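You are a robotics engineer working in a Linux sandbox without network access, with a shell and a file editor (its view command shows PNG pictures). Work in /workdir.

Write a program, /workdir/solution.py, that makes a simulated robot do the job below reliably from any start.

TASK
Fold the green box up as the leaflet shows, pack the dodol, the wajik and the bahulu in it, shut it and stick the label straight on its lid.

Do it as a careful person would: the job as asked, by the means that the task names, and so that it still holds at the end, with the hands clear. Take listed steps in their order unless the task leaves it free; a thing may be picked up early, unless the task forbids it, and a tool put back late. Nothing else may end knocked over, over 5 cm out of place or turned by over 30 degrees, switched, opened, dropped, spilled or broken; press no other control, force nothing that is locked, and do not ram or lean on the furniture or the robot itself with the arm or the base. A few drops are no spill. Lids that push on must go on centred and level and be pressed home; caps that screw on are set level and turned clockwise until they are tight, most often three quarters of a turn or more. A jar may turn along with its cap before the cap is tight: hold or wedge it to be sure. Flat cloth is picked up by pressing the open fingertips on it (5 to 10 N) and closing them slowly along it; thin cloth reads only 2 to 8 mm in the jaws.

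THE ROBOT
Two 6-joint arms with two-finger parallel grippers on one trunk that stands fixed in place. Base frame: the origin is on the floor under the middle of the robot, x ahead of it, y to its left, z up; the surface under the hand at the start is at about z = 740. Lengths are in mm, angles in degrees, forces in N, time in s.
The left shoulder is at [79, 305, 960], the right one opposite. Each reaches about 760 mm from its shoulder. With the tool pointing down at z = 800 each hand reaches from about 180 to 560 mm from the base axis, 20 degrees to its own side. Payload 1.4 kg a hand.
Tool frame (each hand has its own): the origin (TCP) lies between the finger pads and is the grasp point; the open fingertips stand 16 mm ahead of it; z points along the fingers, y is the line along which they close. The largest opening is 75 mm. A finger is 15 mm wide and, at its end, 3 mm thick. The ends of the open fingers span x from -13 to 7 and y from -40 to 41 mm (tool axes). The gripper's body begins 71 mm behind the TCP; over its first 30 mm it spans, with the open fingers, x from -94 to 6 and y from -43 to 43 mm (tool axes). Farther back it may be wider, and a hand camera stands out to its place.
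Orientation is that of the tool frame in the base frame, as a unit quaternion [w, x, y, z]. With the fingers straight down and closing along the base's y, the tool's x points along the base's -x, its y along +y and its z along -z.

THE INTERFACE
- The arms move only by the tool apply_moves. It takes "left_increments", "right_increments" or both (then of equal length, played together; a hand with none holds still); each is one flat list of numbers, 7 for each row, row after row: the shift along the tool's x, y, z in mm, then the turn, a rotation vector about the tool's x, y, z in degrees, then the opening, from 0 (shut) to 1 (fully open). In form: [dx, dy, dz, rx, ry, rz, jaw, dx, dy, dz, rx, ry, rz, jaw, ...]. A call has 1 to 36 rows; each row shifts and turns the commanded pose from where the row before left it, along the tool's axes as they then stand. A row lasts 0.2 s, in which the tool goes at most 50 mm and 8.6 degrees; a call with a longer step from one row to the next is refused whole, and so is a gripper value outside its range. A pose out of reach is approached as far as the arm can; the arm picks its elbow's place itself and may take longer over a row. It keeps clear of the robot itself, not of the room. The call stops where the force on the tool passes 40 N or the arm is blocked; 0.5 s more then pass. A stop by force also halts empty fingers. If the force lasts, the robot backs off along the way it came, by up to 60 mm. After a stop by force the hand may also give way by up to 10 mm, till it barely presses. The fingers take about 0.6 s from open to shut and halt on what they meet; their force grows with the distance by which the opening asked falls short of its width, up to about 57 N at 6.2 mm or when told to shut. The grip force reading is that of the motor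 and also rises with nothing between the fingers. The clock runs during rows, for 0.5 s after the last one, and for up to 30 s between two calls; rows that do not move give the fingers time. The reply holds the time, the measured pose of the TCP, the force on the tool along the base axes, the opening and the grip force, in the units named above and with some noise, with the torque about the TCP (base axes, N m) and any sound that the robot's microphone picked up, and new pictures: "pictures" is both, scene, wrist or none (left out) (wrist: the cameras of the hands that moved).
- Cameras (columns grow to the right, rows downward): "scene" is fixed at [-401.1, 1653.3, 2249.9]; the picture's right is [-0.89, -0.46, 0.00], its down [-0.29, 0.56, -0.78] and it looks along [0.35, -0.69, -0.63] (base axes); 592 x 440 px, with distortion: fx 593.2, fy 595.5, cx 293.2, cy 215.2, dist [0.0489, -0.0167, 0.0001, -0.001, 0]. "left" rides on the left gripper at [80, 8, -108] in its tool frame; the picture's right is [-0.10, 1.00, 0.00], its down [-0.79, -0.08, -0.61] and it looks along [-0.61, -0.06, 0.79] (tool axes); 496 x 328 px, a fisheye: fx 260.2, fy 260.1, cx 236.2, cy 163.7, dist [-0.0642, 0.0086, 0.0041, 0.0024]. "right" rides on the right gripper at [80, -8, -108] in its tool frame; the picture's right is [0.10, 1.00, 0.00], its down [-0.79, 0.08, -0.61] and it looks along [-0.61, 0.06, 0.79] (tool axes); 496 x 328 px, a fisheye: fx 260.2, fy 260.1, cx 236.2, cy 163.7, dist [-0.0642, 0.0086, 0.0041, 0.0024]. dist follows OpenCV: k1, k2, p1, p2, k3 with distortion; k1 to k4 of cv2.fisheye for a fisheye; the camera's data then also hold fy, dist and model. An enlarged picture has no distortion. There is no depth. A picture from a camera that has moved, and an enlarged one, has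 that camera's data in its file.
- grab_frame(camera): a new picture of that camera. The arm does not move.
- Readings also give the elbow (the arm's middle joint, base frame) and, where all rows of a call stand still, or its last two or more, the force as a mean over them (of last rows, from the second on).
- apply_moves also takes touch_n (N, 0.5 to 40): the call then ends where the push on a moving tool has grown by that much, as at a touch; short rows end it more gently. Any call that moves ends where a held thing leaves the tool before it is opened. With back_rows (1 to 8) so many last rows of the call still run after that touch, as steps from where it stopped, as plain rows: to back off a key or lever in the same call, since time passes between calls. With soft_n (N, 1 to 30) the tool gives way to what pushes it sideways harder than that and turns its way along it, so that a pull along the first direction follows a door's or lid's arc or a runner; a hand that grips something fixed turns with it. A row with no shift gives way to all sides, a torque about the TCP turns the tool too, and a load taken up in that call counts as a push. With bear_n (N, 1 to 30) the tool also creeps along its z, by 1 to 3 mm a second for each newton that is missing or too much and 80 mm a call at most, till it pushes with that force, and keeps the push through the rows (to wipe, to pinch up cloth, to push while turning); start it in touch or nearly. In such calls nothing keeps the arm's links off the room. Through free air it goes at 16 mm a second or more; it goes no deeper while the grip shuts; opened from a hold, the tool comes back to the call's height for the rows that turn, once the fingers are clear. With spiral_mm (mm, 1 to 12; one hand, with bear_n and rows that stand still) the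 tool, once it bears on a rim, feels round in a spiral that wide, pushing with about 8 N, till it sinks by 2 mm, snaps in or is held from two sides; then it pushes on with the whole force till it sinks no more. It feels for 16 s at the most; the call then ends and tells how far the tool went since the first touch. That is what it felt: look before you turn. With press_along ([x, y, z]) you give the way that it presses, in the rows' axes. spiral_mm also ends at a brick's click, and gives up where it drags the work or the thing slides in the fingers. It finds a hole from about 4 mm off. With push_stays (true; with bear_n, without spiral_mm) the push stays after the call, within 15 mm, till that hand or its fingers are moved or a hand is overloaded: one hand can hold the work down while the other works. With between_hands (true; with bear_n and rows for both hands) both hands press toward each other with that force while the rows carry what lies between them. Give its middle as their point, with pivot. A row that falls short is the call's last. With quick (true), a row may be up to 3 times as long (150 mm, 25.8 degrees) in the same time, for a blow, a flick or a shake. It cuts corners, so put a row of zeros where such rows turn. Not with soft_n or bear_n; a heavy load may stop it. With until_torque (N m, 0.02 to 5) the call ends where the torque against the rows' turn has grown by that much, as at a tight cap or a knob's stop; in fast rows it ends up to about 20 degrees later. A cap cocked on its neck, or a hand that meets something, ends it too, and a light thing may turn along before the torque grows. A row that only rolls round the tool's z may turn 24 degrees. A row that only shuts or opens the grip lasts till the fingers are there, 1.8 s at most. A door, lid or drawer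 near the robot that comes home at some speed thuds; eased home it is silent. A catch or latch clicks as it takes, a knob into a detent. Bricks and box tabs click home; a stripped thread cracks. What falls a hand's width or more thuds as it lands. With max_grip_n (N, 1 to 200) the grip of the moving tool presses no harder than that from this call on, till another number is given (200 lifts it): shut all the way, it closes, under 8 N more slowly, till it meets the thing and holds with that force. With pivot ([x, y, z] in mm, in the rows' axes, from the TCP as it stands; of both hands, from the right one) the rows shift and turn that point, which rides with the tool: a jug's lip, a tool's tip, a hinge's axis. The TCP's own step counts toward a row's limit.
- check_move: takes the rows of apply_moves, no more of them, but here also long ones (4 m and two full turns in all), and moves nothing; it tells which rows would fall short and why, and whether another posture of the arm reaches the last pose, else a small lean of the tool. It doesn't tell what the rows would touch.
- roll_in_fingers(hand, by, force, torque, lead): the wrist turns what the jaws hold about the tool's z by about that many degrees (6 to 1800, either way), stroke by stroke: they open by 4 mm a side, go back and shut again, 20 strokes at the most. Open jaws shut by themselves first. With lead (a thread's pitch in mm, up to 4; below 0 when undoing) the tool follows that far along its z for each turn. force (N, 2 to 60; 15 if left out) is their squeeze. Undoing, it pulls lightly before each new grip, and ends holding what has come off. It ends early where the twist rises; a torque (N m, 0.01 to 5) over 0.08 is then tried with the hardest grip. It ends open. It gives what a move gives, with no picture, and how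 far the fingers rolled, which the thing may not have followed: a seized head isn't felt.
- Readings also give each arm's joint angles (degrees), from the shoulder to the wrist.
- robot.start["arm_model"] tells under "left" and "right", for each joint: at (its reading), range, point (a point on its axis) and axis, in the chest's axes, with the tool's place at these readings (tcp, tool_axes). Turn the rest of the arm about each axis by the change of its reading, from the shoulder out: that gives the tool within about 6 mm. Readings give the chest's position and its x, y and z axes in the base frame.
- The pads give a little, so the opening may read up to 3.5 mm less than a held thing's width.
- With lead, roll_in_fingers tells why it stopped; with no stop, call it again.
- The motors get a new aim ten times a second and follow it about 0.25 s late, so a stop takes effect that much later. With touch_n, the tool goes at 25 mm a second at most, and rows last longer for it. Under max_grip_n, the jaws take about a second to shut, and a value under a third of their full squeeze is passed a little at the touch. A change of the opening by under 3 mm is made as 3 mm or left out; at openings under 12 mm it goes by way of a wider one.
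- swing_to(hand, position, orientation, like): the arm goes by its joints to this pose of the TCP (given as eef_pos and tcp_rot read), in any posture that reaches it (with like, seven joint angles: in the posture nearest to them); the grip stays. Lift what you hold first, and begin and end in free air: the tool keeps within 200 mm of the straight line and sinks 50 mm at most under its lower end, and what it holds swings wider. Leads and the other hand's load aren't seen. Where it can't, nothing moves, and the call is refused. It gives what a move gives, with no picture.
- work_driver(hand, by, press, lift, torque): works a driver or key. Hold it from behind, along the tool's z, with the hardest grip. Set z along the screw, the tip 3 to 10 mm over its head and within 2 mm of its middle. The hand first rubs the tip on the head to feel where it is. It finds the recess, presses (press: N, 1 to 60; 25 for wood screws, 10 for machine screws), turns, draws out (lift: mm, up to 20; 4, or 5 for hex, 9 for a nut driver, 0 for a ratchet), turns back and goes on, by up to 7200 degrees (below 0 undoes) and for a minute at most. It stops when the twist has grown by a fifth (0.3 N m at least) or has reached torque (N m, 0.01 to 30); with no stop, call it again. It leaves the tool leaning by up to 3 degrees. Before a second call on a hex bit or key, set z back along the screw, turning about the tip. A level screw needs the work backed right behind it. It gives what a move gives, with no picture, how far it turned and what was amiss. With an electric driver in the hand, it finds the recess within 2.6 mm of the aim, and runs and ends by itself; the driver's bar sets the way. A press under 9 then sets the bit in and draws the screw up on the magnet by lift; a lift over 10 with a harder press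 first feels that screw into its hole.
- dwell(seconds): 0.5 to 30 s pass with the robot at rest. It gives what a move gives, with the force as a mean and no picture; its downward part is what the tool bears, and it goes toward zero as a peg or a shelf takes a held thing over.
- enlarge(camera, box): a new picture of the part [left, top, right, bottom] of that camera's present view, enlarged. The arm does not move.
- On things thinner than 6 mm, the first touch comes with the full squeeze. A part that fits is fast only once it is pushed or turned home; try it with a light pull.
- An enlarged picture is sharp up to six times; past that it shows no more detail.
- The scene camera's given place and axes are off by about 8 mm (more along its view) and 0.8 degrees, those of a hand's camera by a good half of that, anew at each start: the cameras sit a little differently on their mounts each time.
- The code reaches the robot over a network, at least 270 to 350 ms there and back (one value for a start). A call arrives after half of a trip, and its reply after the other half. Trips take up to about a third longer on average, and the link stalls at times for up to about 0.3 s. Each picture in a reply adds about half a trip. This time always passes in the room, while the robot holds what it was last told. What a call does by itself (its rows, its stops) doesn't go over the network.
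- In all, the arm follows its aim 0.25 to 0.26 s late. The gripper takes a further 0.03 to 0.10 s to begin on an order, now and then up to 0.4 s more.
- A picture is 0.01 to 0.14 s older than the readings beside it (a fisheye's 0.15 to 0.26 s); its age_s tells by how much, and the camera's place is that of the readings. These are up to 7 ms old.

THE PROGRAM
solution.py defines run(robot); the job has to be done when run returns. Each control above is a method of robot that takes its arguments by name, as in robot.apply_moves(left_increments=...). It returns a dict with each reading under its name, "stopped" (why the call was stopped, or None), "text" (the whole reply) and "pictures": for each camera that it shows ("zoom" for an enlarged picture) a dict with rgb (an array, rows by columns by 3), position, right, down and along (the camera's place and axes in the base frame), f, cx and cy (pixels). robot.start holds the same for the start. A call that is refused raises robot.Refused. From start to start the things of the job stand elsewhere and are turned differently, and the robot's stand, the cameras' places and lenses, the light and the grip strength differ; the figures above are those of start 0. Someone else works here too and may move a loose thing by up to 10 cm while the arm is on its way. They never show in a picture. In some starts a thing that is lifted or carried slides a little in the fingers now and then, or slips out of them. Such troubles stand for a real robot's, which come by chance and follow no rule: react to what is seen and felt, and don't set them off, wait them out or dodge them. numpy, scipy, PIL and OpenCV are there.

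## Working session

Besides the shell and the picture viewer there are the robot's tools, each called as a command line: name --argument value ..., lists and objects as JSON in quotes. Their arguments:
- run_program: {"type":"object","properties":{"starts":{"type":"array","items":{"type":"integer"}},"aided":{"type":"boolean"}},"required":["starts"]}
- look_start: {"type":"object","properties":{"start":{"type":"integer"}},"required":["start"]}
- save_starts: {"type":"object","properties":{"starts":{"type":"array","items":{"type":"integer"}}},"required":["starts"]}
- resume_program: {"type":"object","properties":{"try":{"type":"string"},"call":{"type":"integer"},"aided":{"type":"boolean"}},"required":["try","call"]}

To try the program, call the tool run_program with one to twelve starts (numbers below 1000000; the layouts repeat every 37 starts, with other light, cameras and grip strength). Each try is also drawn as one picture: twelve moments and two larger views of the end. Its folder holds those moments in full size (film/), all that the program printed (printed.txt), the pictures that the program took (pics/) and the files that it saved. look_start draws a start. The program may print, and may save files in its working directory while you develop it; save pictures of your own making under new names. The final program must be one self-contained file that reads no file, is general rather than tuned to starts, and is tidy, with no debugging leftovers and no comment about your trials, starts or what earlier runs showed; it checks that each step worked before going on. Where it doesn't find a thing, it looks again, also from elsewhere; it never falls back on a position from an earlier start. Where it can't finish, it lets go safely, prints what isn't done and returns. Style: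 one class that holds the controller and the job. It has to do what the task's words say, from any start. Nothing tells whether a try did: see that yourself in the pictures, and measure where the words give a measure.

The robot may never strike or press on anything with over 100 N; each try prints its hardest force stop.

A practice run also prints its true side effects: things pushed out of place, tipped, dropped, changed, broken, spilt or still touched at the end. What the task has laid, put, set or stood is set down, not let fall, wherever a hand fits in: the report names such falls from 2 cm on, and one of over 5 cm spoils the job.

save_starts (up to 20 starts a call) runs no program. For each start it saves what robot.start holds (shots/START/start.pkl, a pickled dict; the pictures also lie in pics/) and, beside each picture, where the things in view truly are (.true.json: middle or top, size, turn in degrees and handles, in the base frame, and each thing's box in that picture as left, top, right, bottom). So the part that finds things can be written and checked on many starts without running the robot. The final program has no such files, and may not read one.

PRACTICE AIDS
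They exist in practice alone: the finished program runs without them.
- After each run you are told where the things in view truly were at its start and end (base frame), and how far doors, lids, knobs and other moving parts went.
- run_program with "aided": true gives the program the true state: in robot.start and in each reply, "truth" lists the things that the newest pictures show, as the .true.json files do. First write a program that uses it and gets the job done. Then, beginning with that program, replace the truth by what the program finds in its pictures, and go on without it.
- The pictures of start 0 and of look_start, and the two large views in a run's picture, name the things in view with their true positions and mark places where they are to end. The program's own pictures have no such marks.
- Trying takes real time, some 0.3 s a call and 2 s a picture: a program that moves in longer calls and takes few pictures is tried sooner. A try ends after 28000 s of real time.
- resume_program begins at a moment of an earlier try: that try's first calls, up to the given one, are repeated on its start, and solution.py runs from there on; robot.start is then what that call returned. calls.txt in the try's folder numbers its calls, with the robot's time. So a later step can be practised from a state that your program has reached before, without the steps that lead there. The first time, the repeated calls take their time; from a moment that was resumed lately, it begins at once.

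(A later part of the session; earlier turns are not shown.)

run_program --starts '[9]' --aided true

```text
start 9: the program ran to its end; ended at 69 s after 21 calls; force stops 0; side effects: raya box is still touched; picture: runs/008_start9/film.png
truly, at the start (base frame, mm): green box middle [311.0, 24.0, 741.0], turned -86.0 degrees; dodol middle [483.0, 202.0, 749.0], turned -97.0 degrees; green box inside top [315.0, 25.0, 743.0], turned -86.0 degrees; wajik middle [446.0, 346.0, 749.0], turned 127.0 degrees; bahulu middle [280.0, 440.0, 749.0], turned -47.0 degrees; label middle [361.0, -349.0, 815.0], turned -69.0 degrees; green box right front ear middle [234.0, -99.0, 741.0], turned to -0.0 degrees (shut 90.0, open 0.0); green box right outer wall middle [319.0, -105.0, 741.0], turned to -0.0 degrees (shut 90.0, open 0.0); green box front wall middle [226.0, 19.0, 741.0], turned to 0.0 degrees (shut 90.0, open 0.0); green box right wall top middle [321.0, -140.0, 741.0], turned to 0.0 degrees (shut 90.0, open 0.0); green box left inner wall middle [299.0, 223.0, 741.0], turned to 0.0 degrees (shut 90.0, open 0.0); green box right inner wall middle [323.0, -174.0, 741.0], turned to 0.0 degrees (shut 90.0, open 0.0); green box right back ear middle [402.0, -89.0, 741.0], turned to 0.0 degrees (shut 90.0, open 0.0); green box left wall top middle [301.0, 189.0, 741.0], turned to 0.0 degrees (shut 90.0, open 0.0); green box back wall middle [396.0, 30.0, 741.0], turned to -0.0 degrees (shut 90.0, open 0.0); green box left outer wall middle [303.0, 154.0, 741.0], turned to -0.0 degrees (shut 90.0, open 0.0)
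truly, at the end (base frame, mm): green box middle [311.0, 22.0, 741.0], turned -86.0 degrees; dodol middle [483.0, 202.0, 749.0], turned -97.0 degrees; green box inside top [315.0, 22.0, 743.0], turned -86.0 degrees; wajik middle [446.0, 346.0, 749.0], turned 127.0 degrees; bahulu middle [280.0, 440.0, 749.0], turned -47.0 degrees; label middle [361.0, -349.0, 815.0], turned -69.0 degrees; green box right outer wall middle [319.0, -108.0, 742.0], turned to 0.0 degrees (shut 90.0, open 0.0); green box right front ear middle [234.0, -102.0, 742.0], turned to 0.0 degrees (shut 90.0, open 0.0); green box right wall top middle [321.0, -143.0, 742.0], turned to -0.0 degrees (shut 90.0, open 0.0); green box right back ear middle [402.0, -92.0, 742.0], turned to 0.0 degrees (shut 90.0, open 0.0); green box front wall middle [226.0, 16.0, 742.0], turned to 0.0 degrees (shut 90.0, open 0.0); green box back wall middle [396.0, 27.0, 741.0], turned to -0.0 degrees (shut 90.0, open 0.0); green box left inner wall middle [299.0, 220.0, 742.0], turned to 0.0 degrees (shut 90.0, open 0.0); green box right inner wall middle [323.0, -177.0, 742.0], turned to -0.0 degrees (shut 90.0, open 0.0); green box left wall top middle [301.0, 186.0, 742.0], turned to -0.0 degrees (shut 90.0, open 0.0); green box left outer wall middle [303.0, 152.0, 742.0], turned to 0.0 degrees (shut 90.0, open 0.0)
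truly, parts that move: green box right front ear turns from 90 (shut) to 0 (open) degrees: -0 at the start, -0 to -0 on the way, 0 at the end; green box right outer wall turns from 90 (shut) to 0 (open) degrees: -0 at the start, -0 to -0 on the way, 0 at the end; green box front wall turns from 90 (shut) to 0 (open) degrees: 0 at the start, 0 to 0 on the way, 0 at the end; green box right wall top turns from 90 (shut) to 0 (open) degrees: 0 at the start, 0 to 0 on the way, -0 at the end; green box left inner wall turns from 90 (shut) to 0 (open) degrees: 0 at the start, 0 to 0 on the way, 0 at the end; green box right inner wall turns from 90 (shut) to 0 (open) degrees: 0 at the start, 0 to 0 on the way, -0 at the end; green box right back ear turns from 90 (shut) to 0 (open) degrees: 0 at the start, 0 to 0 on the way, 0 at the end; green box left wall top turns from 90 (shut) to 0 (open) degrees: 0 at the start, 0 to 0 on the way, -0 at the end
```

```bash
cd /workdir; d=$(ls -d runs/* | tail -1); cat $d/out.txt | cut -c1-220 ;  python3 mont.py v/a.png 3 1 $(ls $d/pics/*.png | tail -6)
```

```text
[2] above t=5.4 | l tip[-214.7   -0.9   35.6] err[ 0.8 -0.9 -0.9] F[-1.2  0.7 -0.1] w75.0 | r tip[70.3 -1.4  9. ] err[ 0.3 -1.4 -3. ] F[-1.2  0.3 -0.4] w0.0
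       [([311.0, 24.0, 741.0], -86.0, 0)] {} []
[3] hold0 t=6.9 | r tip[70.3 -1.7  2.5] err[ 0.3 -1.7 -0.5] F[ 0.3 -0.1  2.2] w0.0
       [([311.0, 24.0, 741.0], -86.0, 0)] {} []
[4] hold3 t=8.4 | r tip[70.6 -2.4  1.3] err[ 0.6 -2.4 -1.7] F[-0.  -0.2  4.4] w0.0
       [([311.0, 24.0, 741.0], -86.0, 0)] {} []
[5] hold6 t=9.9 | r tip[70.4 -2.7  0.8] err[ 0.4 -2.7 -2.2] F[-0.2 -1.3  8.5] w0.0
       [([311.0, 24.0, 741.0], -86.0, 0)] {} []
[6] hold9 t=11.3 | r tip[70.3 -2.7  0.6] err[ 0.3 -2.7 -2.4] F[-0.6  0.1 10.6] w0.0
       [([311.0, 24.0, 741.0], -86.0, 0)] {} []
[7] down t=13.1 | l tip[-214.7   -2.1   27. ] err[ 0.7 -2.1 -1. ] F[-2.2  0.6  3.6] w74.9
       [([311.0, 24.0, 741.0], -86.0, 0)] {} []
[8] in234 t=14.5 | l tip[-210.6   -0.3   26.1] err[-3.1 -0.3 -1.9] F[-1.8  1.9  1.5] w75.0
       [([311.0, 24.0, 741.0], -86.0, 0)] {} []
[9] in228 t=16.0 | l tip[-207.3    0.    26.2] err[-5.8  0.  -1.9] F[-3.3  1.8  1.8] w75.0
       [([311.0, 24.0, 741.0], -86.0, 0)] {} []
[10] in222 t=17.5 | l tip[-202.1    3.3   26.1] err[-6.6  3.3 -1.9] F[-4.6  1.3  0.8] w75.0
       [([311.0, 24.0, 741.0], -86.0, 0)] {} []
[11] in216 t=19.0 | l tip[-200.9    3.4   26. ] err[-9.5  3.3 -2.1] F[-4.4  0.9  2.4] w75.0
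       [([311.0, 22.0, 741.0], -86.0, 0)] {} []
[12] lift15 t=21.3 | l tip[-189.5    1.8   56.4] err[ 0.6  1.7 -1.2] F[-0.8  0.7 -0.5] w75.0
       [([311.0, 22.0, 741.0], -86.0, 0)] {} []
[13] lift30 t=23.4 | l tip[-174.4   -1.7   81.5] err[-0.2 -1.9 -0.2] F[-0.9  0.1 -0.6] w75.0
       [([311.0, 22.0, 741.0], -86.0, 0)] {} []
[14] back3 t=26.5 | l tip[-194.1    0.4   31.1] err[-0.4  0.2 -1.7] F[ 0.5 -0.   0.6] w75.0
       [([311.0, 22.0, 741.0], -86.0, 0)] {} []
[15] lift60 t=31.4 | l tip[-124.4    1.3  106.8] err[-0.2  1.1 -1.1] F[-0.4  0.6 -0.1] w75.0
       [([311.0, 22.0, 741.0], -86.0, 0)] {} []
[16] back3 t=36.3 | l tip[-192.8    1.1   31.3] err[ 0.9  0.9 -1.5] F[-0.3 -0.2  0.7] w75.0
       [([311.0, 22.0, 741.0], -86.0, 0)] {} []
[17] lift90 t=41.7 | l tip[-121.9    1.2  106.7] err[-57.6   1.1 -14.8] F[-0.7 -1.2 -0.2] w75.0
       [([311.0, 22.0, 741.0], -86.0, 0)] {} []
[18] back30 t=47.0 | l tip[-230.4  -10.    54.3] err[-56.1 -10.1 -27.4] F[ 1.  -0.8 -0.3] w75.0
       [([311.0, 22.0, 741.0], -86.0, 0)] {} []
[19] lift120 t=52.6 | l tip[-123.2    0.8  105.8] err[-119.1    0.7   -0.4] F[-0.7 -1.3 -0.3] w75.0
       [([311.0, 22.0, 741.0], -86.0, 0)] {} []
[20] back60 t=57.9 | l tip[-246.7   -0.3  102.2] err[-122.5   -0.5   -5.7] F[ 0.4  2.5 -0.3] w75.0
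       [([311.0, 22.0, 741.0], -86.0, 0)] {} []
[21] dwell t=68.9 | l tip[-247.    -0.7  102. ] err[-122.7   -0.9   -5.9] F[-0.6  1.  -0.2] w75.0
       [([311.0, 22.0, 741.0], -86.0, 0)] {} []
```

View /workdir/v/a.png

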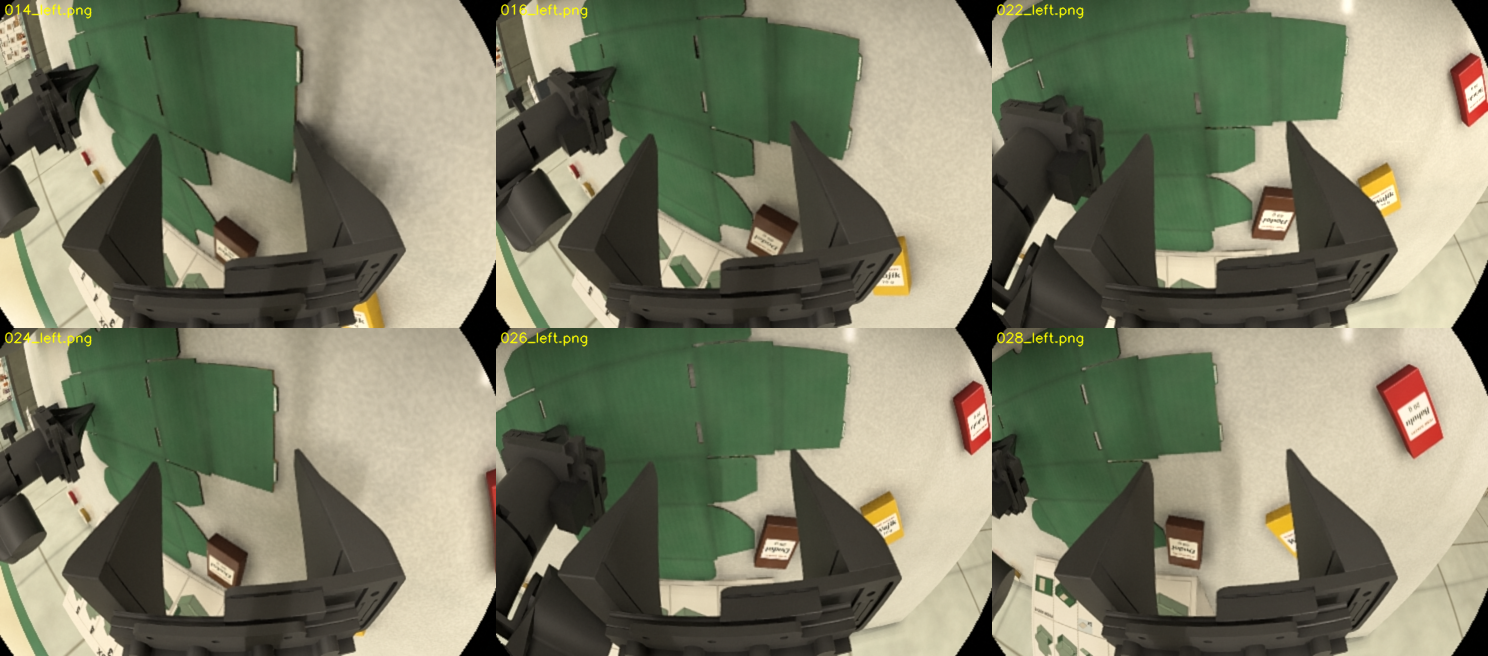

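```bash
cd /workdir && python3 - <<'E'
import pickle
L=pickle.load(open('runs/008_start9/log.pkl','rb'))
base=set(L[2])
for k,e in enumerate(L):
    x={a:b for a,b in e.items() if a not in base and a!='arm_model' and 'mean' not in a}
    if x: print(k,str(x)[:400])
E
cat > e4.py <<'E'
import time,os
def run(robot):
    b=Bot2(robot,CAL9); B=b.box(); t0=time.time()
    print(t0,os.getcwd(),os.cpu_count())
    try:
        def sp(x,z,th,ty=0):
            G=tool(B,(-x,0,z),(sn(th),0,-cs(th)),x=(0,-1,0),off=(0,37.5,16))
            S=T(p=(6,37.5,16))
            return G@S@T(rot('y',ty))@inv(S)
        hold=lambda z:tool(B,(70,0,z),(0,0,-1),x=(1,-.3,0))
        b.do(right=[dict(G=hold(80),jaw=0),dict(G=hold(12),step=15),dict(G=hold(3),F=(0,0,-14),n=3)],left=[sp(245,60,20)])
        print(time.time()-t0)
        for th,ty in ((0,0),(15,0),(30,0),(62,0),(30,-25)):
            B=b.box()
            b.do(left=[dict(G=sp(242,25,th,ty),F=(0,0,0)),dict(G=sp(240,0,th,ty),F=(0,0,-1.5),n=4),dict(G=sp(232,0,th,ty),n=2),dict(F=B[:3,:3]@(4,0,-1.5),n=4)]); b.state('in %d %d'%(th,ty),'left')
            b.zoom('left',[255,85,340,170])
            b.do(left=[dict(F=B[:3,:3]@(4,0,0),n=1),dict(G=sp(231,14,th,ty),n=4)]); b.state('up','left')
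            print(time.time()-t0)
            b.do(left=[dict(G=sp(245,14,th,ty),F=(0,0,0),n=2)])
    finally: b.save()
E
cat lib0.py lib1.py e4.py > solution.py
```

```text
17 {'left hand out of reach, approached as far as the arm can': 'row 22 (row 22: the arm would meet the other arm; short by 6.0 mm and 2.0 degrees)'}
19 {'left hand out of reach, approached as far as the arm can': 'row 22 (row 22: the arm would meet the other arm; short by 7.0 mm and 0.0 degrees)'}
```

run_program --starts '[9,9]' --aided true

```text
start 9: the program ran to its end; ended at 40 s after 21 calls; force stops 0; side effects: raya box is still touched; picture: runs/009_start9/film.png
truly, at the start (base frame, mm): green box middle [311.0, 24.0, 741.0], turned -86.0 degrees; dodol middle [483.0, 202.0, 749.0], turned -97.0 degrees; green box inside top [315.0, 25.0, 743.0], turned -86.0 degrees; wajik middle [446.0, 346.0, 749.0], turned 127.0 degrees; bahulu middle [280.0, 440.0, 749.0], turned -47.0 degrees; label middle [361.0, -349.0, 815.0], turned -69.0 degrees; green box right front ear middle [234.0, -99.0, 741.0], turned to -0.0 degrees (shut 90.0, open 0.0); green box right outer wall middle [319.0, -105.0, 741.0], turned to -0.0 degrees (shut 90.0, open 0.0); green box front wall middle [226.0, 19.0, 741.0], turned to 0.0 degrees (shut 90.0, open 0.0); green box right wall top middle [321.0, -140.0, 741.0], turned to 0.0 degrees (shut 90.0, open 0.0); green box left inner wall middle [299.0, 223.0, 741.0], turned to 0.0 degrees (shut 90.0, open 0.0); green box right inner wall middle [323.0, -174.0, 741.0], turned to 0.0 degrees (shut 90.0, open 0.0); green box right back ear middle [402.0, -89.0, 741.0], turned to 0.0 degrees (shut 90.0, open 0.0); green box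 left wall top middle [301.0, 189.0, 741.0], turned to 0.0 degrees (shut 90.0, open 0.0); green box back wall middle [396.0, 30.0, 741.0], turned to -0.0 degrees (shut 90.0, open 0.0); green box left outer wall middle [303.0, 154.0, 741.0], turned to -0.0 degrees (shut 90.0, open 0.0)
truly, at the end (base frame, mm): green box middle [311.0, 24.0, 741.0], turned -87.0 degrees; dodol middle [483.0, 202.0, 749.0], turned -97.0 degrees; green box inside top [315.0, 24.0, 743.0], turned -87.0 degrees; wajik middle [446.0, 346.0, 749.0], turned 127.0 degrees; bahulu middle [280.0, 440.0, 749.0], turned -47.0 degrees; label middle [361.0, -349.0, 815.0], turned -69.0 degrees; green box right outer wall middle [319.0, -106.0, 742.0], turned to 0.0 degrees (shut 90.0, open 0.0); green box left inner wall middle [299.0, 223.0, 743.0], turned to 1.1 degrees (shut 90.0, open 0.0); green box right front ear middle [234.0, -100.0, 742.0], turned to 0.0 degrees (shut 90.0, open 0.0); green box right wall top middle [321.0, -141.0, 742.0], turned to -0.0 degrees (shut 90.0, open 0.0); green box right back ear middle [402.0, -89.0, 742.0], turned to 0.0 degrees (shut 90.0, open 0.0); green box front wall middle [226.0, 19.0, 742.0], turned to 0.0 degrees (shut 90.0, open 0.0); green box left wall top middle [301.0, 189.0, 742.0], turned to 1.0 degrees (shut 90.0, open 0.0); green box back wall middle [396.0, 29.0, 741.0], turned to 0.0 degrees (shut 90.0, open 0.0); green box right inner wall middle [323.0, -175.0, 742.0], turned to -0.0 degrees (shut 90.0, open 0.0); green box left outer wall middle [303.0, 154.0, 742.0], turned to 0.0 degrees (shut 90.0, open 0.0)
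truly, parts that move: green box right front ear turns from 90 (shut) to 0 (open) degrees: -0 at the start, -0 to -0 on the way, 0 at the end; green box right outer wall turns from 90 (shut) to 0 (open) degrees: -0 at the start, -0 to -0 on the way, 0 at the end; green box front wall turns from 90 (shut) to 0 (open) degrees: 0 at the start, 0 to 0 on the way, 0 at the end; green box right wall top turns from 90 (shut) to 0 (open) degrees: 0 at the start, 0 to 0 on the way, -0 at the end; green box left inner wall turns from 90 (shut) to 0 (open) degrees: 0 at the start, 0 to 2.6 on the way, 1.1 at the end; green box right inner wall turns from 90 (shut) to 0 (open) degrees: 0 at the start, 0 to 0 on the way, -0 at the end; green box right back ear turns from 90 (shut) to 0 (open) degrees: 0 at the start, 0 to 0 on the way, 0 at the end; green box left wall top turns from 90 (shut) to 0 (open) degrees: 0 at the start, 0 to 2.9 on the way, 1 at the end
```

```bash
cd /workdir; ls runs; d=$(ls -d runs/* | tail -1); cat $d/out.txt | cut -c1-220 ;  head -3 $(ls -d runs/* | tail -2|head -1)/out.txt; python3 mont.py v/a.png 5 0.7 $(ls $d/pics/*zoom.png | tail -6)
```

```text
003_start8
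004_start9
005_start9
006_start9
007_start9
008_start9
009_start9
1798441064.4732473 /workdir/runs/009_start9 2
10.788670063018799
[2] in 0 0 t=8.1 | l tip[-201.9   -1.     3.5] err[-7.4 -1.   3.5] F[-9.4 -0.  10.4] w74.2
       [([311.0, 24.0, 741.0], -86.0, 0)] {} []
[4] up t=10.5 | l tip[-178.5    7.4   15.7] err[15.   7.4  1.7] F[-0.7  1.  -0.7] w75.0
       [([311.0, 24.0, 741.0], -86.0, 0)] {} []
37.47272062301636
[6] in 15 0 t=15.3 | l tip[-193.4   -1.1    9.6] err[ 2.4 -1.1 -0.1] F[-3.7 -1.   4.4] w75.0
       [([311.0, 24.0, 741.0], -86.0, 0)] {} []
[8] up t=17.7 | l tip[-192.1   -3.3   25.7] err[2.6 0.1 2. ] F[-3.3 -0.9 -0.6] w75.0
       [([311.0, 24.0, 741.0], -87.0, 0)] {'liw': 2.6, 'lwt': 2.9, 'low': 4.3} []
71.42408227920532
[10] in 30 0 t=22.6 | l tip[-196.5   -4.8   18.9] err[ 3.  -4.8  0.1] F[-5.7  0.6  5.3] w75.0
       [([311.0, 24.0, 741.0], -87.0, 0)] {} []
[12] up t=25.0 | l tip[-196.2   -3.5   31.9] err[ 2.4 -3.5 -0.8] F[-1.8 -0.3 -1. ] w75.0
       [([311.0, 24.0, 741.0], -87.0, 0)] {'liw': 1.9, 'lwt': 2.3, 'low': 4.1} []
108.24483823776245
[14] in 62 0 t=30.2 | l tip[-210.9    0.6   35. ] err[3.5 0.6 1.9] F[-1.1  0.1 -0.3] w75.0
       [([311.0, 24.0, 741.0], -87.0, 0)] {'liw': 1.1} []
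[16] up t=32.6 | l tip[-205.5   -3.8   52.8] err[ 7.9 -3.8  5.7] F[-0.5  0.4 -0.9] w75.0
       [([311.0, 24.0, 741.0], -87.0, 0)] {'liw': 1.1} []
143.42128348350525
[18] in 30 -25 t=36.0 | l tip[-214.4    4.7   48.1] err[-13.6   5.2  27.2] F[-1.2  3.6 -1.2] w75.0
       [([311.0, 24.0, 741.0], -87.0, 0)] {'liw': 1.1} []
[20] up t=38.4 | l tip[-211.8   10.3   68. ] err[-12.   10.8  33.1] F[ 0.4 -0.  -1.6] w75.0
       [([311.0, 24.0, 741.0], -87.0, 0)] {'liw': 1.1} []
168.5839912891388
[2] above t=5.4 | l tip[-214.7   -0.9   35.6] err[ 0.8 -0.9 -0.9] F[-1.2  0.7 -0.1] w75.0 | r tip[70.3 -1.4  9. ] err[ 0.3 -1.4 -3. ] F[-1.2  0.3 -0.4] w0.0
       [([311.0, 24.0, 741.0], -86.0, 0)] {} []
[3] hold0 t=6.9 | r tip[70.3 -1.7  2.5] err[ 0.3 -1.7 -0.5] F[ 0.3 -0.1  2.2] w0.0
```

View /workdir/v/a.png

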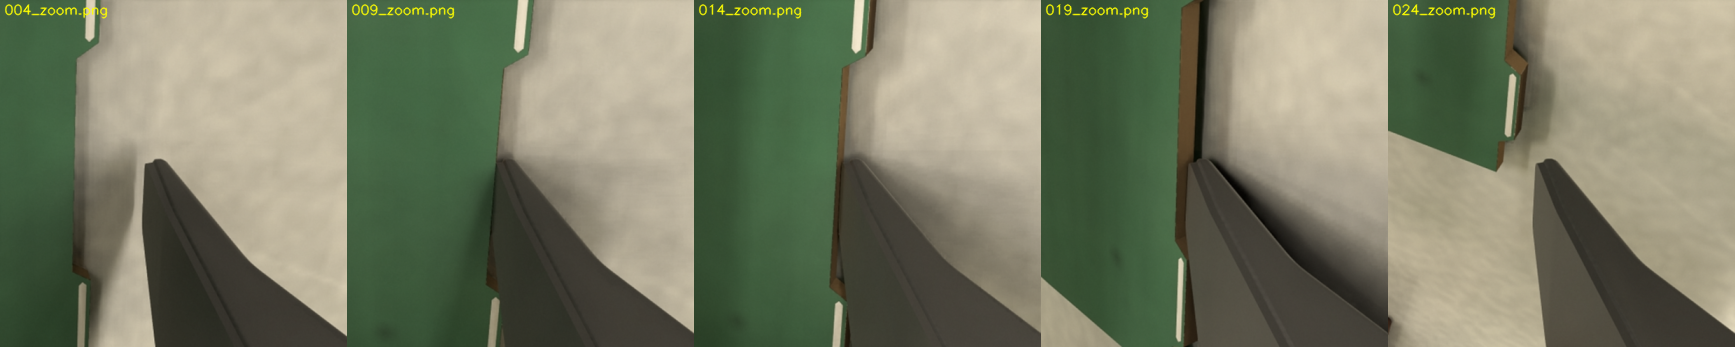

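```bash
cd /workdir && python3 - <<'E'
s=open('lib1.py').read()
s=s.replace("""            if r['stopped']: print('  STOP'""","""            for k,v in r.items():
                if 'out of reach' in k: print('  SHORT',k[:5],v); raise RuntimeError('short')
            if r['stopped']: print('  STOP'""")
open('lib1.py','w').write(s)
E
cat > e5.py <<'E'
def run(robot):
    b=Bot2(robot,CAL9); B=b.box()
    try:
        def sp(x,z,th): return tool(B,(-x,0,z),(sn(th),0,-cs(th)),x=(0,-1,0),off=(0,37.5,16))
        def arc(ph,r,th): return sp(98.3+r*cs(ph)+1.5*sn(ph),1.5+r*sn(ph)-1.5*cs(ph),th)
        hold=lambda z:tool(B,(75,0,z),(-sn(35),0,-cs(35)),x=(0,-1,0))
        b.do(right=[dict(G=hold(80),jaw=0),dict(G=hold(12),step=15),dict(G=hold(3),F=(0,0,-14),n=3)],left=[sp(245,60,25)])
        W=lambda *f:B[:3,:3]@f
        b.do(left=[dict(G=sp(242,20,25)),dict(G=sp(240,0,25),F=(0,0,-1.5),n=4),dict(G=sp(232,0,25),n=2),dict(F=W(4,0,-1.5),n=3),dict(F=W(4,0,0))]+[dict(G=arc(a,133,25),F=W(3.5*cs(a),0,-3.5*sn(a)*0)) for a in (2,4,7,10,14,18)],pictures='wrist'); b.state('up18','left')
        b.do(left=[dict(G=arc(a,133,25),F=W(2,0,0)) for a in (22,26,30)]); b.state('up30','left')
        b.do(left=[dict(G=arc(a,r,25),F=W(0,0,0)) for a,r in ((32,128),(34,120),(36,112),(40,108))],pictures='wrist'); b.state('under40','left')
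        cur=40
        for ph in (40,65,90,115,140):
            th=lambda a:np.clip(80-a,0,25)
            r=lambda a:108 if a<100 else 108-(a-100)*.5
            if ph>cur: b.do(left=[arc(a,r(a),th(a)) for a in np.arange(cur,ph+1,5)]); b.state('lift%d'%ph,'left')
            cur=max(10,ph-75)
            b.do(left=[arc(a,r(a),th(a)) for a in np.arange(ph,cur-1,-10)],pictures='wrist' if ph>=90 else None); b.state('back%d'%cur,'left')
        b.note(robot.dwell(seconds=5)); b.state('dwell','left')
    finally: b.save()
E
cat lib0.py lib1.py e5.py > solution.py
```

```text
(no output)
```

run_program --starts '[9]' --aided true

```text
start 9: the program ran to its end; ended at 49 s after 14 calls; force stops 0; side effects: raya box is still touched; picture: runs/010_start9/film.png
truly, at the start (base frame, mm): green box middle [311.0, 24.0, 741.0], turned -86.0 degrees; dodol middle [483.0, 202.0, 749.0], turned -97.0 degrees; green box inside top [315.0, 25.0, 743.0], turned -86.0 degrees; wajik middle [446.0, 346.0, 749.0], turned 127.0 degrees; bahulu middle [280.0, 440.0, 749.0], turned -47.0 degrees; label middle [361.0, -349.0, 815.0], turned -69.0 degrees; green box right front ear middle [234.0, -99.0, 741.0], turned to -0.0 degrees (shut 90.0, open 0.0); green box right outer wall middle [319.0, -105.0, 741.0], turned to -0.0 degrees (shut 90.0, open 0.0); green box front wall middle [226.0, 19.0, 741.0], turned to 0.0 degrees (shut 90.0, open 0.0); green box right wall top middle [321.0, -140.0, 741.0], turned to 0.0 degrees (shut 90.0, open 0.0); green box left inner wall middle [299.0, 223.0, 741.0], turned to 0.0 degrees (shut 90.0, open 0.0); green box right inner wall middle [323.0, -174.0, 741.0], turned to 0.0 degrees (shut 90.0, open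 0.0); green box right back ear middle [402.0, -89.0, 741.0], turned to 0.0 degrees (shut 90.0, open 0.0); green box left wall top middle [301.0, 189.0, 741.0], turned to 0.0 degrees (shut 90.0, open 0.0); green box back wall middle [396.0, 30.0, 741.0], turned to -0.0 degrees (shut 90.0, open 0.0); green box left outer wall middle [303.0, 154.0, 741.0], turned to -0.0 degrees (shut 90.0, open 0.0)
truly, at the end (base frame, mm): green box middle [311.0, 24.0, 741.0], turned -86.0 degrees; dodol middle [483.0, 202.0, 749.0], turned -97.0 degrees; green box inside top [315.0, 24.0, 743.0], turned -86.0 degrees; wajik middle [446.0, 346.0, 749.0], turned 127.0 degrees; bahulu middle [280.0, 440.0, 749.0], turned -47.0 degrees; label middle [361.0, -349.0, 815.0], turned -69.0 degrees; green box right outer wall middle [319.0, -106.0, 742.0], turned to 0.0 degrees (shut 90.0, open 0.0); green box right wall top middle [321.0, -140.0, 742.0], turned to -0.0 degrees (shut 90.0, open 0.0); green box right front ear middle [234.0, -100.0, 742.0], turned to 0.0 degrees (shut 90.0, open 0.0); green box right back ear middle [402.0, -89.0, 742.0], turned to 0.0 degrees (shut 90.0, open 0.0); green box right inner wall middle [323.0, -175.0, 742.0], turned to -0.0 degrees (shut 90.0, open 0.0); green box front wall middle [226.0, 19.0, 742.0], turned to 0.0 degrees (shut 90.0, open 0.0); green box left outer wall middle [303.0, 154.0, 741.0], turned to -0.0 degrees (shut 90.0, open 0.0); green box back wall middle [396.0, 29.0, 741.0], turned to -0.0 degrees (shut 90.0, open 0.0); green box left wall top middle [301.0, 189.0, 742.0], turned to 0.4 degrees (shut 90.0, open 0.0); green box left front ear middle [220.0, 137.0, 742.0], turned to 0.0 degrees (shut 90.0, open 0.0)
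truly, parts that move: green box right front ear turns from 90 (shut) to 0 (open) degrees: -0 at the start, -0 to -0 on the way, 0 at the end; green box right outer wall turns from 90 (shut) to 0 (open) degrees: -0 at the start, -0 to -0 on the way, 0 at the end; green box front wall turns from 90 (shut) to 0 (open) degrees: 0 at the start, 0 to 0 on the way, 0 at the end; green box right wall top turns from 90 (shut) to 0 (open) degrees: 0 at the start, 0 to 0 on the way, -0 at the end; green box left inner wall turns from 90 (shut) to 0 (open) degrees: 0 at the start, 0 to 0.6 on the way, 0.6 at the end; green box right inner wall turns from 90 (shut) to 0 (open) degrees: 0 at the start, 0 to 0 on the way, -0 at the end; green box right back ear turns from 90 (shut) to 0 (open) degrees: 0 at the start, 0 to 0 on the way, 0 at the end; green box left wall top turns from 90 (shut) to 0 (open) degrees: 0 at the start, 0 to 0.4 on the way, 0.4 at the end
```

```bash
cd /workdir; d=$(ls -d runs/* | tail -1); cat $d/out.txt | cut -c1-220 ; python3 mont.py v/a.png 3 1 $(ls $d/pics/*left.png | tail -5) $d/film/11*
```

```text
[2] up18 t=8.2 | l tip[-180.1    2.1   62.3] err[11.1  2.1  5.3] F[-1.2  0.3 -1. ] w75.0
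       [([311.0, 24.0, 741.0], -86.0, 0)] {} []
[3] up30 t=9.8 | l tip[-170.8    2.8   86.6] err[9.5 2.8 4. ] F[-0.6  0.8 -0.8] w75.0
       [([311.0, 24.0, 741.0], -86.0, 0)] {} []
[4] under40 t=11.6 | l tip[-146.8    1.9   86.6] err[1.2 1.9 1. ] F[ 0.3 -0.1 -0.6] w75.0
       [([311.0, 24.0, 741.0], -86.0, 0)] {} []
[5] back10 t=13.4 | l tip[-173.8   -2.3   34.1] err[-2.9 -2.3 -0.5] F[ 0.8 -0.3  1. ] w75.0
       [([311.0, 24.0, 741.0], -86.0, 0)] {} []
[6] lift65 t=16.8 | l tip[-112.    -0.4  107.4] err[-2.9 -0.4 -1.1] F[-0.7 -0.4 -0.2] w75.0
       [([311.0, 24.0, 741.0], -86.0, 0)] {} []
[7] back10 t=19.0 | l tip[-169.1   -1.9   42.4] err[-0.1 -1.9 -1.4] F[ 1.1 -0.4  0.9] w75.0
       [([311.0, 24.0, 741.0], -86.0, 0)] {} []
[8] lift90 t=23.4 | l tip[-63.8  -0.8 107.9] err[-1.5 -0.8 -1.6] F[-2.4 -1.7  0.4] w75.0
       [([311.0, 24.0, 741.0], -86.0, 0)] {} []
[9] back15 t=26.2 | l tip[-167.5   -1.1   49.3] err[-1.2 -1.1 -3.6] F[1.3 0.6 0.2] w75.0
       [([311.0, 24.0, 741.0], -86.0, 0)] {} []
[10] lift115 t=31.6 | l tip[-21.5   0.1  91.6] err[-1.8  0.1 -1.7] F[-1.1 -2.5 -0.4] w75.0
       [([311.0, 24.0, 741.0], -86.0, 0)] {} []
[11] back40 t=34.5 | l tip[-141.8   -1.    89.9] err[-0.1 -1.  -2.8] F[0.5 0.2 1.4] w75.0
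       [([311.0, 24.0, 741.0], -86.0, 0)] {} []
[12] lift140 t=39.8 | l tip[ 3.9  0.2 58.2] err[-1.7  0.2 -1. ] F[-1.  -1.1  0.6] w75.0
       [([311.0, 24.0, 741.0], -86.0, 0)] {} []
[13] back65 t=42.5 | l tip[-100.9   -0.4  107.3] err[-1.2 -0.4 -1.7] F[0.9 1.3 0. ] w75.0
       [([311.0, 24.0, 741.0], -86.0, 0)] {} []
[14] dwell t=48.6 | l tip[-101.2   -0.6  107.2] err[-1.5 -0.6 -1.8] F[ 0.7  1.7 -1. ] w75.0
       [([311.0, 24.0, 741.0], -86.0, 0)] {} []
```

View /workdir/v/a.png

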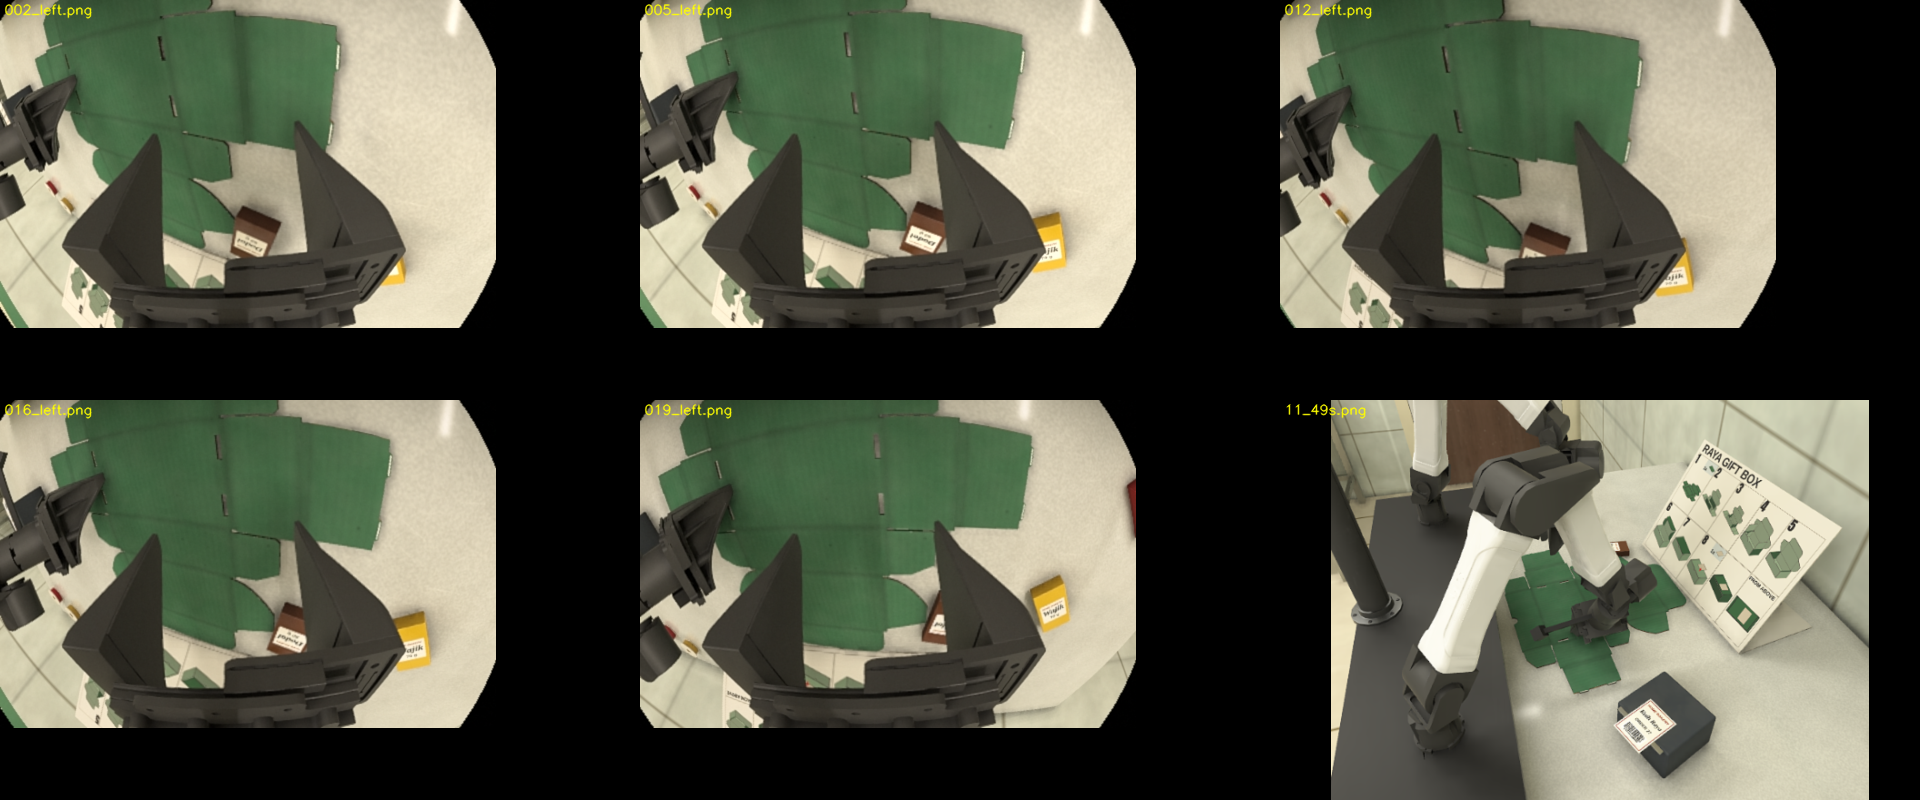

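```bash
cd /workdir && cat >> lib1.py <<'E'
def ang(b,n): return b.truth['green box '+n]['now']
E
python3 - <<'E'
s=open('/workdir/lib1.py').read()
s=s.replace("""        print(o); tr=s.log[-1].get('truth',[]); 
        print('      ',[(t['centre'],t['yaw'],t['tilt']) for t in tr if t['name']=='green box'],{''.join(w[0] for w in t['name'].split()[2:]):t['now'] for t in tr if 'now' in t and abs(t['now'])>1},[v for k,v in s.r.items() if 'sound' in k or 'heard' in k])""",
"""        tr=s.log[-1].get('truth',[]); 
        print(o,*[f"B{int(t['centre'][0])},{int(t['centre'][1])},{int(t['centre'][2])},{int(t['yaw'])},{t['tilt']}" for t in tr if t['name']=='green box'],*[''.join(w[0] for w in t['name'].split()[2:])+'=%.1f'%t['now'] for t in sorted(tr,key=lambda t:t['name']) if 'now' in t and abs(t['now'])>.3],*[v for k,v in s.r.items() if 'sound' in k or 'heard' in k])""")
open('/workdir/lib1.py','w').write(s)
E
cat > e5.py <<'E'
def run(robot):
    b=Bot2(robot,CAL9); B=b.box()
    try:
        def sp(x,z,th): return tool(B,(-x,0,z),(sn(th),0,-cs(th)),x=(0,-1,0),off=(0,37.5,16))
        def arc(ph,r,th): return sp(98.3+r*cs(ph)+1.5*sn(ph),1.5+r*sn(ph)-1.5*cs(ph),th)
        hold=lambda z:tool(B,(75,0,z),(-sn(35),0,-cs(35)),x=(0,-1,0))
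        b.do(right=[dict(G=hold(80),jaw=0),dict(G=hold(12),step=15),dict(G=hold(3),F=(0,0,-14),n=3)],left=[sp(245,60,25)],pictures='wrist')
        W=lambda *f:B[:3,:3]@f
        def edge():
            a,t,i=[ang(b,'left '+n) for n in ('outer wall','wall top','inner wall')]
            return 98.3+63*cs(a)+6.8*cs(a+t)+64*cs(a+t+i),63*sn(a)+6.8*sn(a+t)+64*sn(a+t+i)
        for th,f in ((20,3),(12,4),(30,3),(20,5)):
            b.do(left=[dict(G=sp(242,20,th),F=(0,0,0)),dict(G=sp(240,0,th),F=(0,0,-1.5),n=4),dict(G=sp(232,0,th),n=2),dict(F=W(f,0,-1.5),n=3)]); b.state('in %d %d'%(th,f),'left')
            ok=False
            for a in (3,6,10,15,20,27,35):
                b.do(left=dict(G=arc(a,133-a*a*.002,th),F=W(f*cs(a*.7),0,-f*sn(a*.7)),n=3)); b.state('up%d'%a,'left')
                if edge()[1]<133*sn(a)-12: break
                ok=a>=15
            b.do(left=dict(G=sp(250,30,th),F=(0,0,0),step=12)); b.state('off','left')
            if edge()[1]>6: break
        else: return
        b.do(left=[sp(245,15,50),dict(G=sp(240,0,50),n=3),dict(G=sp(212,1,50),step=7)],pictures='wrist'); b.state('under','left')
        cur=5
        for ph in (30,60,90,115,140):
            th=lambda a:np.clip(70-a,0,50)
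            r=lambda a:112 if a<40 else 105 if a<100 else 105-(a-100)*.5
            b.do(left=[arc(a,r(a),th(a)) for a in np.arange(cur,ph+1,5)]); b.state('lift%d'%ph,'left')
            cur=max(5,ph-70)
            b.do(left=[arc(a,r(a),th(a)) for a in np.linspace(ph,cur,7)],pictures='wrist' if ph>=115 else None); b.state('back%d'%cur,'left')
        b.note(robot.dwell(seconds=5)); b.state('dwell','left')
    finally: b.save()
E
cat lib0.py lib1.py e5.py > solution.py
```

```text
(no output)
```

run_program --starts '[9]' --aided true

```text
start 9: the program ran to its end; ended at 42 s after 22 calls; force stops 0; side effects: raya box is still touched; picture: runs/011_start9/film.png
truly, at the start (base frame, mm): green box middle [311.0, 24.0, 741.0], turned -86.0 degrees; dodol middle [483.0, 202.0, 749.0], turned -97.0 degrees; green box inside top [315.0, 25.0, 743.0], turned -86.0 degrees; wajik middle [446.0, 346.0, 749.0], turned 127.0 degrees; bahulu middle [280.0, 440.0, 749.0], turned -47.0 degrees; label middle [361.0, -349.0, 815.0], turned -69.0 degrees; green box right front ear middle [234.0, -99.0, 741.0], turned to -0.0 degrees (shut 90.0, open 0.0); green box right outer wall middle [319.0, -105.0, 741.0], turned to -0.0 degrees (shut 90.0, open 0.0); green box front wall middle [226.0, 19.0, 741.0], turned to 0.0 degrees (shut 90.0, open 0.0); green box right wall top middle [321.0, -140.0, 741.0], turned to 0.0 degrees (shut 90.0, open 0.0); green box left inner wall middle [299.0, 223.0, 741.0], turned to 0.0 degrees (shut 90.0, open 0.0); green box right inner wall middle [323.0, -174.0, 741.0], turned to 0.0 degrees (shut 90.0, open 0.0); green box right back ear middle [402.0, -89.0, 741.0], turned to 0.0 degrees (shut 90.0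, open 0.0); green box left wall top middle [301.0, 189.0, 741.0], turned to 0.0 degrees (shut 90.0, open 0.0); green box back wall middle [396.0, 30.0, 741.0], turned to -0.0 degrees (shut 90.0, open 0.0); green box left outer wall middle [303.0, 154.0, 741.0], turned to -0.0 degrees (shut 90.0, open 0.0)
truly, at the end (base frame, mm): green box middle [311.0, 24.0, 741.0], turned -87.0 degrees; dodol middle [483.0, 202.0, 749.0], turned -97.0 degrees; green box inside top [315.0, 25.0, 743.0], turned -87.0 degrees; wajik middle [446.0, 346.0, 749.0], turned 127.0 degrees; bahulu middle [280.0, 440.0, 749.0], turned -47.0 degrees; label middle [361.0, -349.0, 815.0], turned -69.0 degrees; green box right outer wall middle [319.0, -105.0, 742.0], turned to 0.0 degrees (shut 90.0, open 0.0); green box left inner wall middle [299.0, 223.0, 742.0], turned to -0.0 degrees (shut 90.0, open 0.0); green box left wall top middle [301.0, 189.0, 742.0], turned to -0.2 degrees (shut 90.0, open 0.0); green box right wall top middle [321.0, -140.0, 742.0], turned to -0.0 degrees (shut 90.0, open 0.0); green box right front ear middle [234.0, -99.0, 742.0], turned to 0.0 degrees (shut 90.0, open 0.0); green box right back ear middle [402.0, -89.0, 742.0], turned to 0.0 degrees (shut 90.0, open 0.0); green box left outer wall middle [303.0, 154.0, 742.0], turned to 0.1 degrees (shut 90.0, open 0.0); green box right inner wall middle [323.0, -174.0, 742.0], turned to -0.0 degrees (shut 90.0, open 0.0); green box front wall middle [226.0, 19.0, 742.0], turned to 0.0 degrees (shut 90.0, open 0.0); green box back wall middle [397.0, 29.0, 742.0], turned to 0.0 degrees (shut 90.0, open 0.0)
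truly, parts that move: green box right front ear turns from 90 (shut) to 0 (open) degrees: -0 at the start, -0 to -0 on the way, 0 at the end; green box right outer wall turns from 90 (shut) to 0 (open) degrees: -0 at the start, -0 to -0 on the way, 0 at the end; green box front wall turns from 90 (shut) to 0 (open) degrees: 0 at the start, 0 to 0 on the way, 0 at the end; green box right wall top turns from 90 (shut) to 0 (open) degrees: 0 at the start, 0 to 0 on the way, -0 at the end; green box left inner wall turns from 90 (shut) to 0 (open) degrees: 0 at the start, -0.1 to 5.8 on the way, -0 at the end; green box right inner wall turns from 90 (shut) to 0 (open) degrees: 0 at the start, 0 to 0 on the way, -0 at the end; green box right back ear turns from 90 (shut) to 0 (open) degrees: 0 at the start, 0 to 0 on the way, 0 at the end; green box left wall top turns from 90 (shut) to 0 (open) degrees: 0 at the start, -0.2 to 6.4 on the way, -0.2 at the end
```

```bash
cd /workdir; d=$(ls -d runs/* | tail -1); cat $d/out.txt | cut -c1-220 
```

```text
[2] in 20 3 t=7.0 | l tip[-205.   -2.   11.] err[-8.2 -2.  -1.8] F[-6.7  1.5 10.1] w75.0 B311,24,741,-86,0
[3] up3 t=8.4 | l tip[-188.8   -0.9   20.6] err[ 7.1 -0.9  0.8] F[ 0.1  0.7 -1.7] w75.0 B311,24,741,-86,0
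[4] up6 t=9.9 | l tip[-186.7    4.    29.1] err[8.7 4.  2.4] F[-0.6 -0.3 -0.7] w75.0 B311,24,741,-86,0
[5] off t=11.5 | l tip[-216.2    2.7   44.3] err[-1.4  2.7  1.5] F[ 0.7 -0.1 -0.6] w75.0 B311,24,741,-86,0
[6] in 12 4 t=14.7 | l tip[-193.1   -3.6    7.2] err[ 2.2 -3.6 -0.6] F[-3.2 -0.7  5.2] w75.0 B311,24,741,-86,0
[7] up3 t=16.1 | l tip[-192.4   -5.7   15. ] err[ 2.  -2.3  0.2] F[-2.8 -1.2 -0.4] w75.0 B311,24,741,-87,0 liw=0.8 low=2.5 lwt=1.0
[8] up6 t=17.6 | l tip[-192.    -5.2   21.7] err[ 2.  -1.8 -0. ] F[-4.2 -0.5 -0.1] w75.0 B311,24,741,-87,0 liw=2.3 low=3.8 lwt=2.6
[9] up10 t=19.1 | l tip[-190.4   -4.8   30.3] err[ 2.2 -1.5 -0.6] F[-2.8  0.1 -0.8] w75.0 B311,24,741,-87,0 liw=4.2 low=5.5 lwt=4.6
[10] up15 t=20.6 | l tip[-188.    -3.9   42. ] err[ 2.  -0.6 -0.2] F[-2.7 -0.8 -0.7] w75.0 B311,24,741,-87,0 liw=5.8 low=8.9 lwt=6.4
[11] up20 t=22.0 | l tip[-175.     3.6   56. ] err[11.3  6.9  2.9] F[-0.6 -0.1 -1. ] w75.0 B311,24,741,-87,0
[12] off t=23.5 | l tip[-212.4   -6.    36.7] err[ 0.9 -2.3 -1.1] F[0.4 0.6 1. ] w75.0 B311,24,741,-87,0
[13] in 30 3 t=26.9 | l tip[-197.    -7.1   19.2] err[ 2.5 -3.6  0.4] F[-2.6  0.4 -0.2] w75.0 B311,24,741,-87,0
[14] up3 t=28.4 | l tip[-190.6   -6.2   28.5] err[ 8.1 -2.7  2.8] F[-0.6 -0.5  0.6] w75.0 B311,24,741,-87,0
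[15] up6 t=29.9 | l tip[-189.9   -4.2   35.6] err[ 8.3 -0.7  3. ] F[-1.  -0.5 -1.2] w75.0 B311,24,741,-87,0
[16] off t=31.4 | l tip[-215.5   -3.6   51.2] err[2.  0.2 2.5] F[-0.3  0.5 -1.1] w75.0 B311,24,741,-87,0
[17] in 20 5 t=34.4 | l tip[-194.2   -5.2   12.9] err[ 2.5 -1.8  0.1] F[-3.   1.2 -0.4] w75.0 B311,24,741,-87,0
[18] up3 t=35.9 | l tip[-194.    -4.9   19.2] err[ 1.9 -1.5 -0.6] F[-3.7 -1.  -1.3] w75.0 B311,24,741,-87,0 liw=0.6 low=2.0 lwt=0.9
[19] up6 t=37.4 | l tip[-193.3   -4.    26.8] err[ 2.1 -0.6  0.1] F[-3.3 -0.9 -1.1] w75.0 B311,24,741,-87,0 liw=2.2 low=3.6 lwt=2.5
[20] up10 t=38.9 | l tip[-191.8   -3.3   36.8] err[2.3 0.1 0.9] F[-3.5  1.3 -1.2] w75.0 B311,24,741,-87,0 liw=4.7 low=5.4 lwt=5.1
[21] up15 t=40.4 | l tip[-179.1   -1.3   51.9] err[12.4  2.   4.7] F[-1.2  0.2 -0.8] w75.0 B311,24,741,-87,0
[22] off t=41.7 | l tip[-216.3   -3.8   42.9] err[-1.5 -0.   0. ] F[-0.1 -1.7  0.6] w75.0 B311,24,741,-87,0
```

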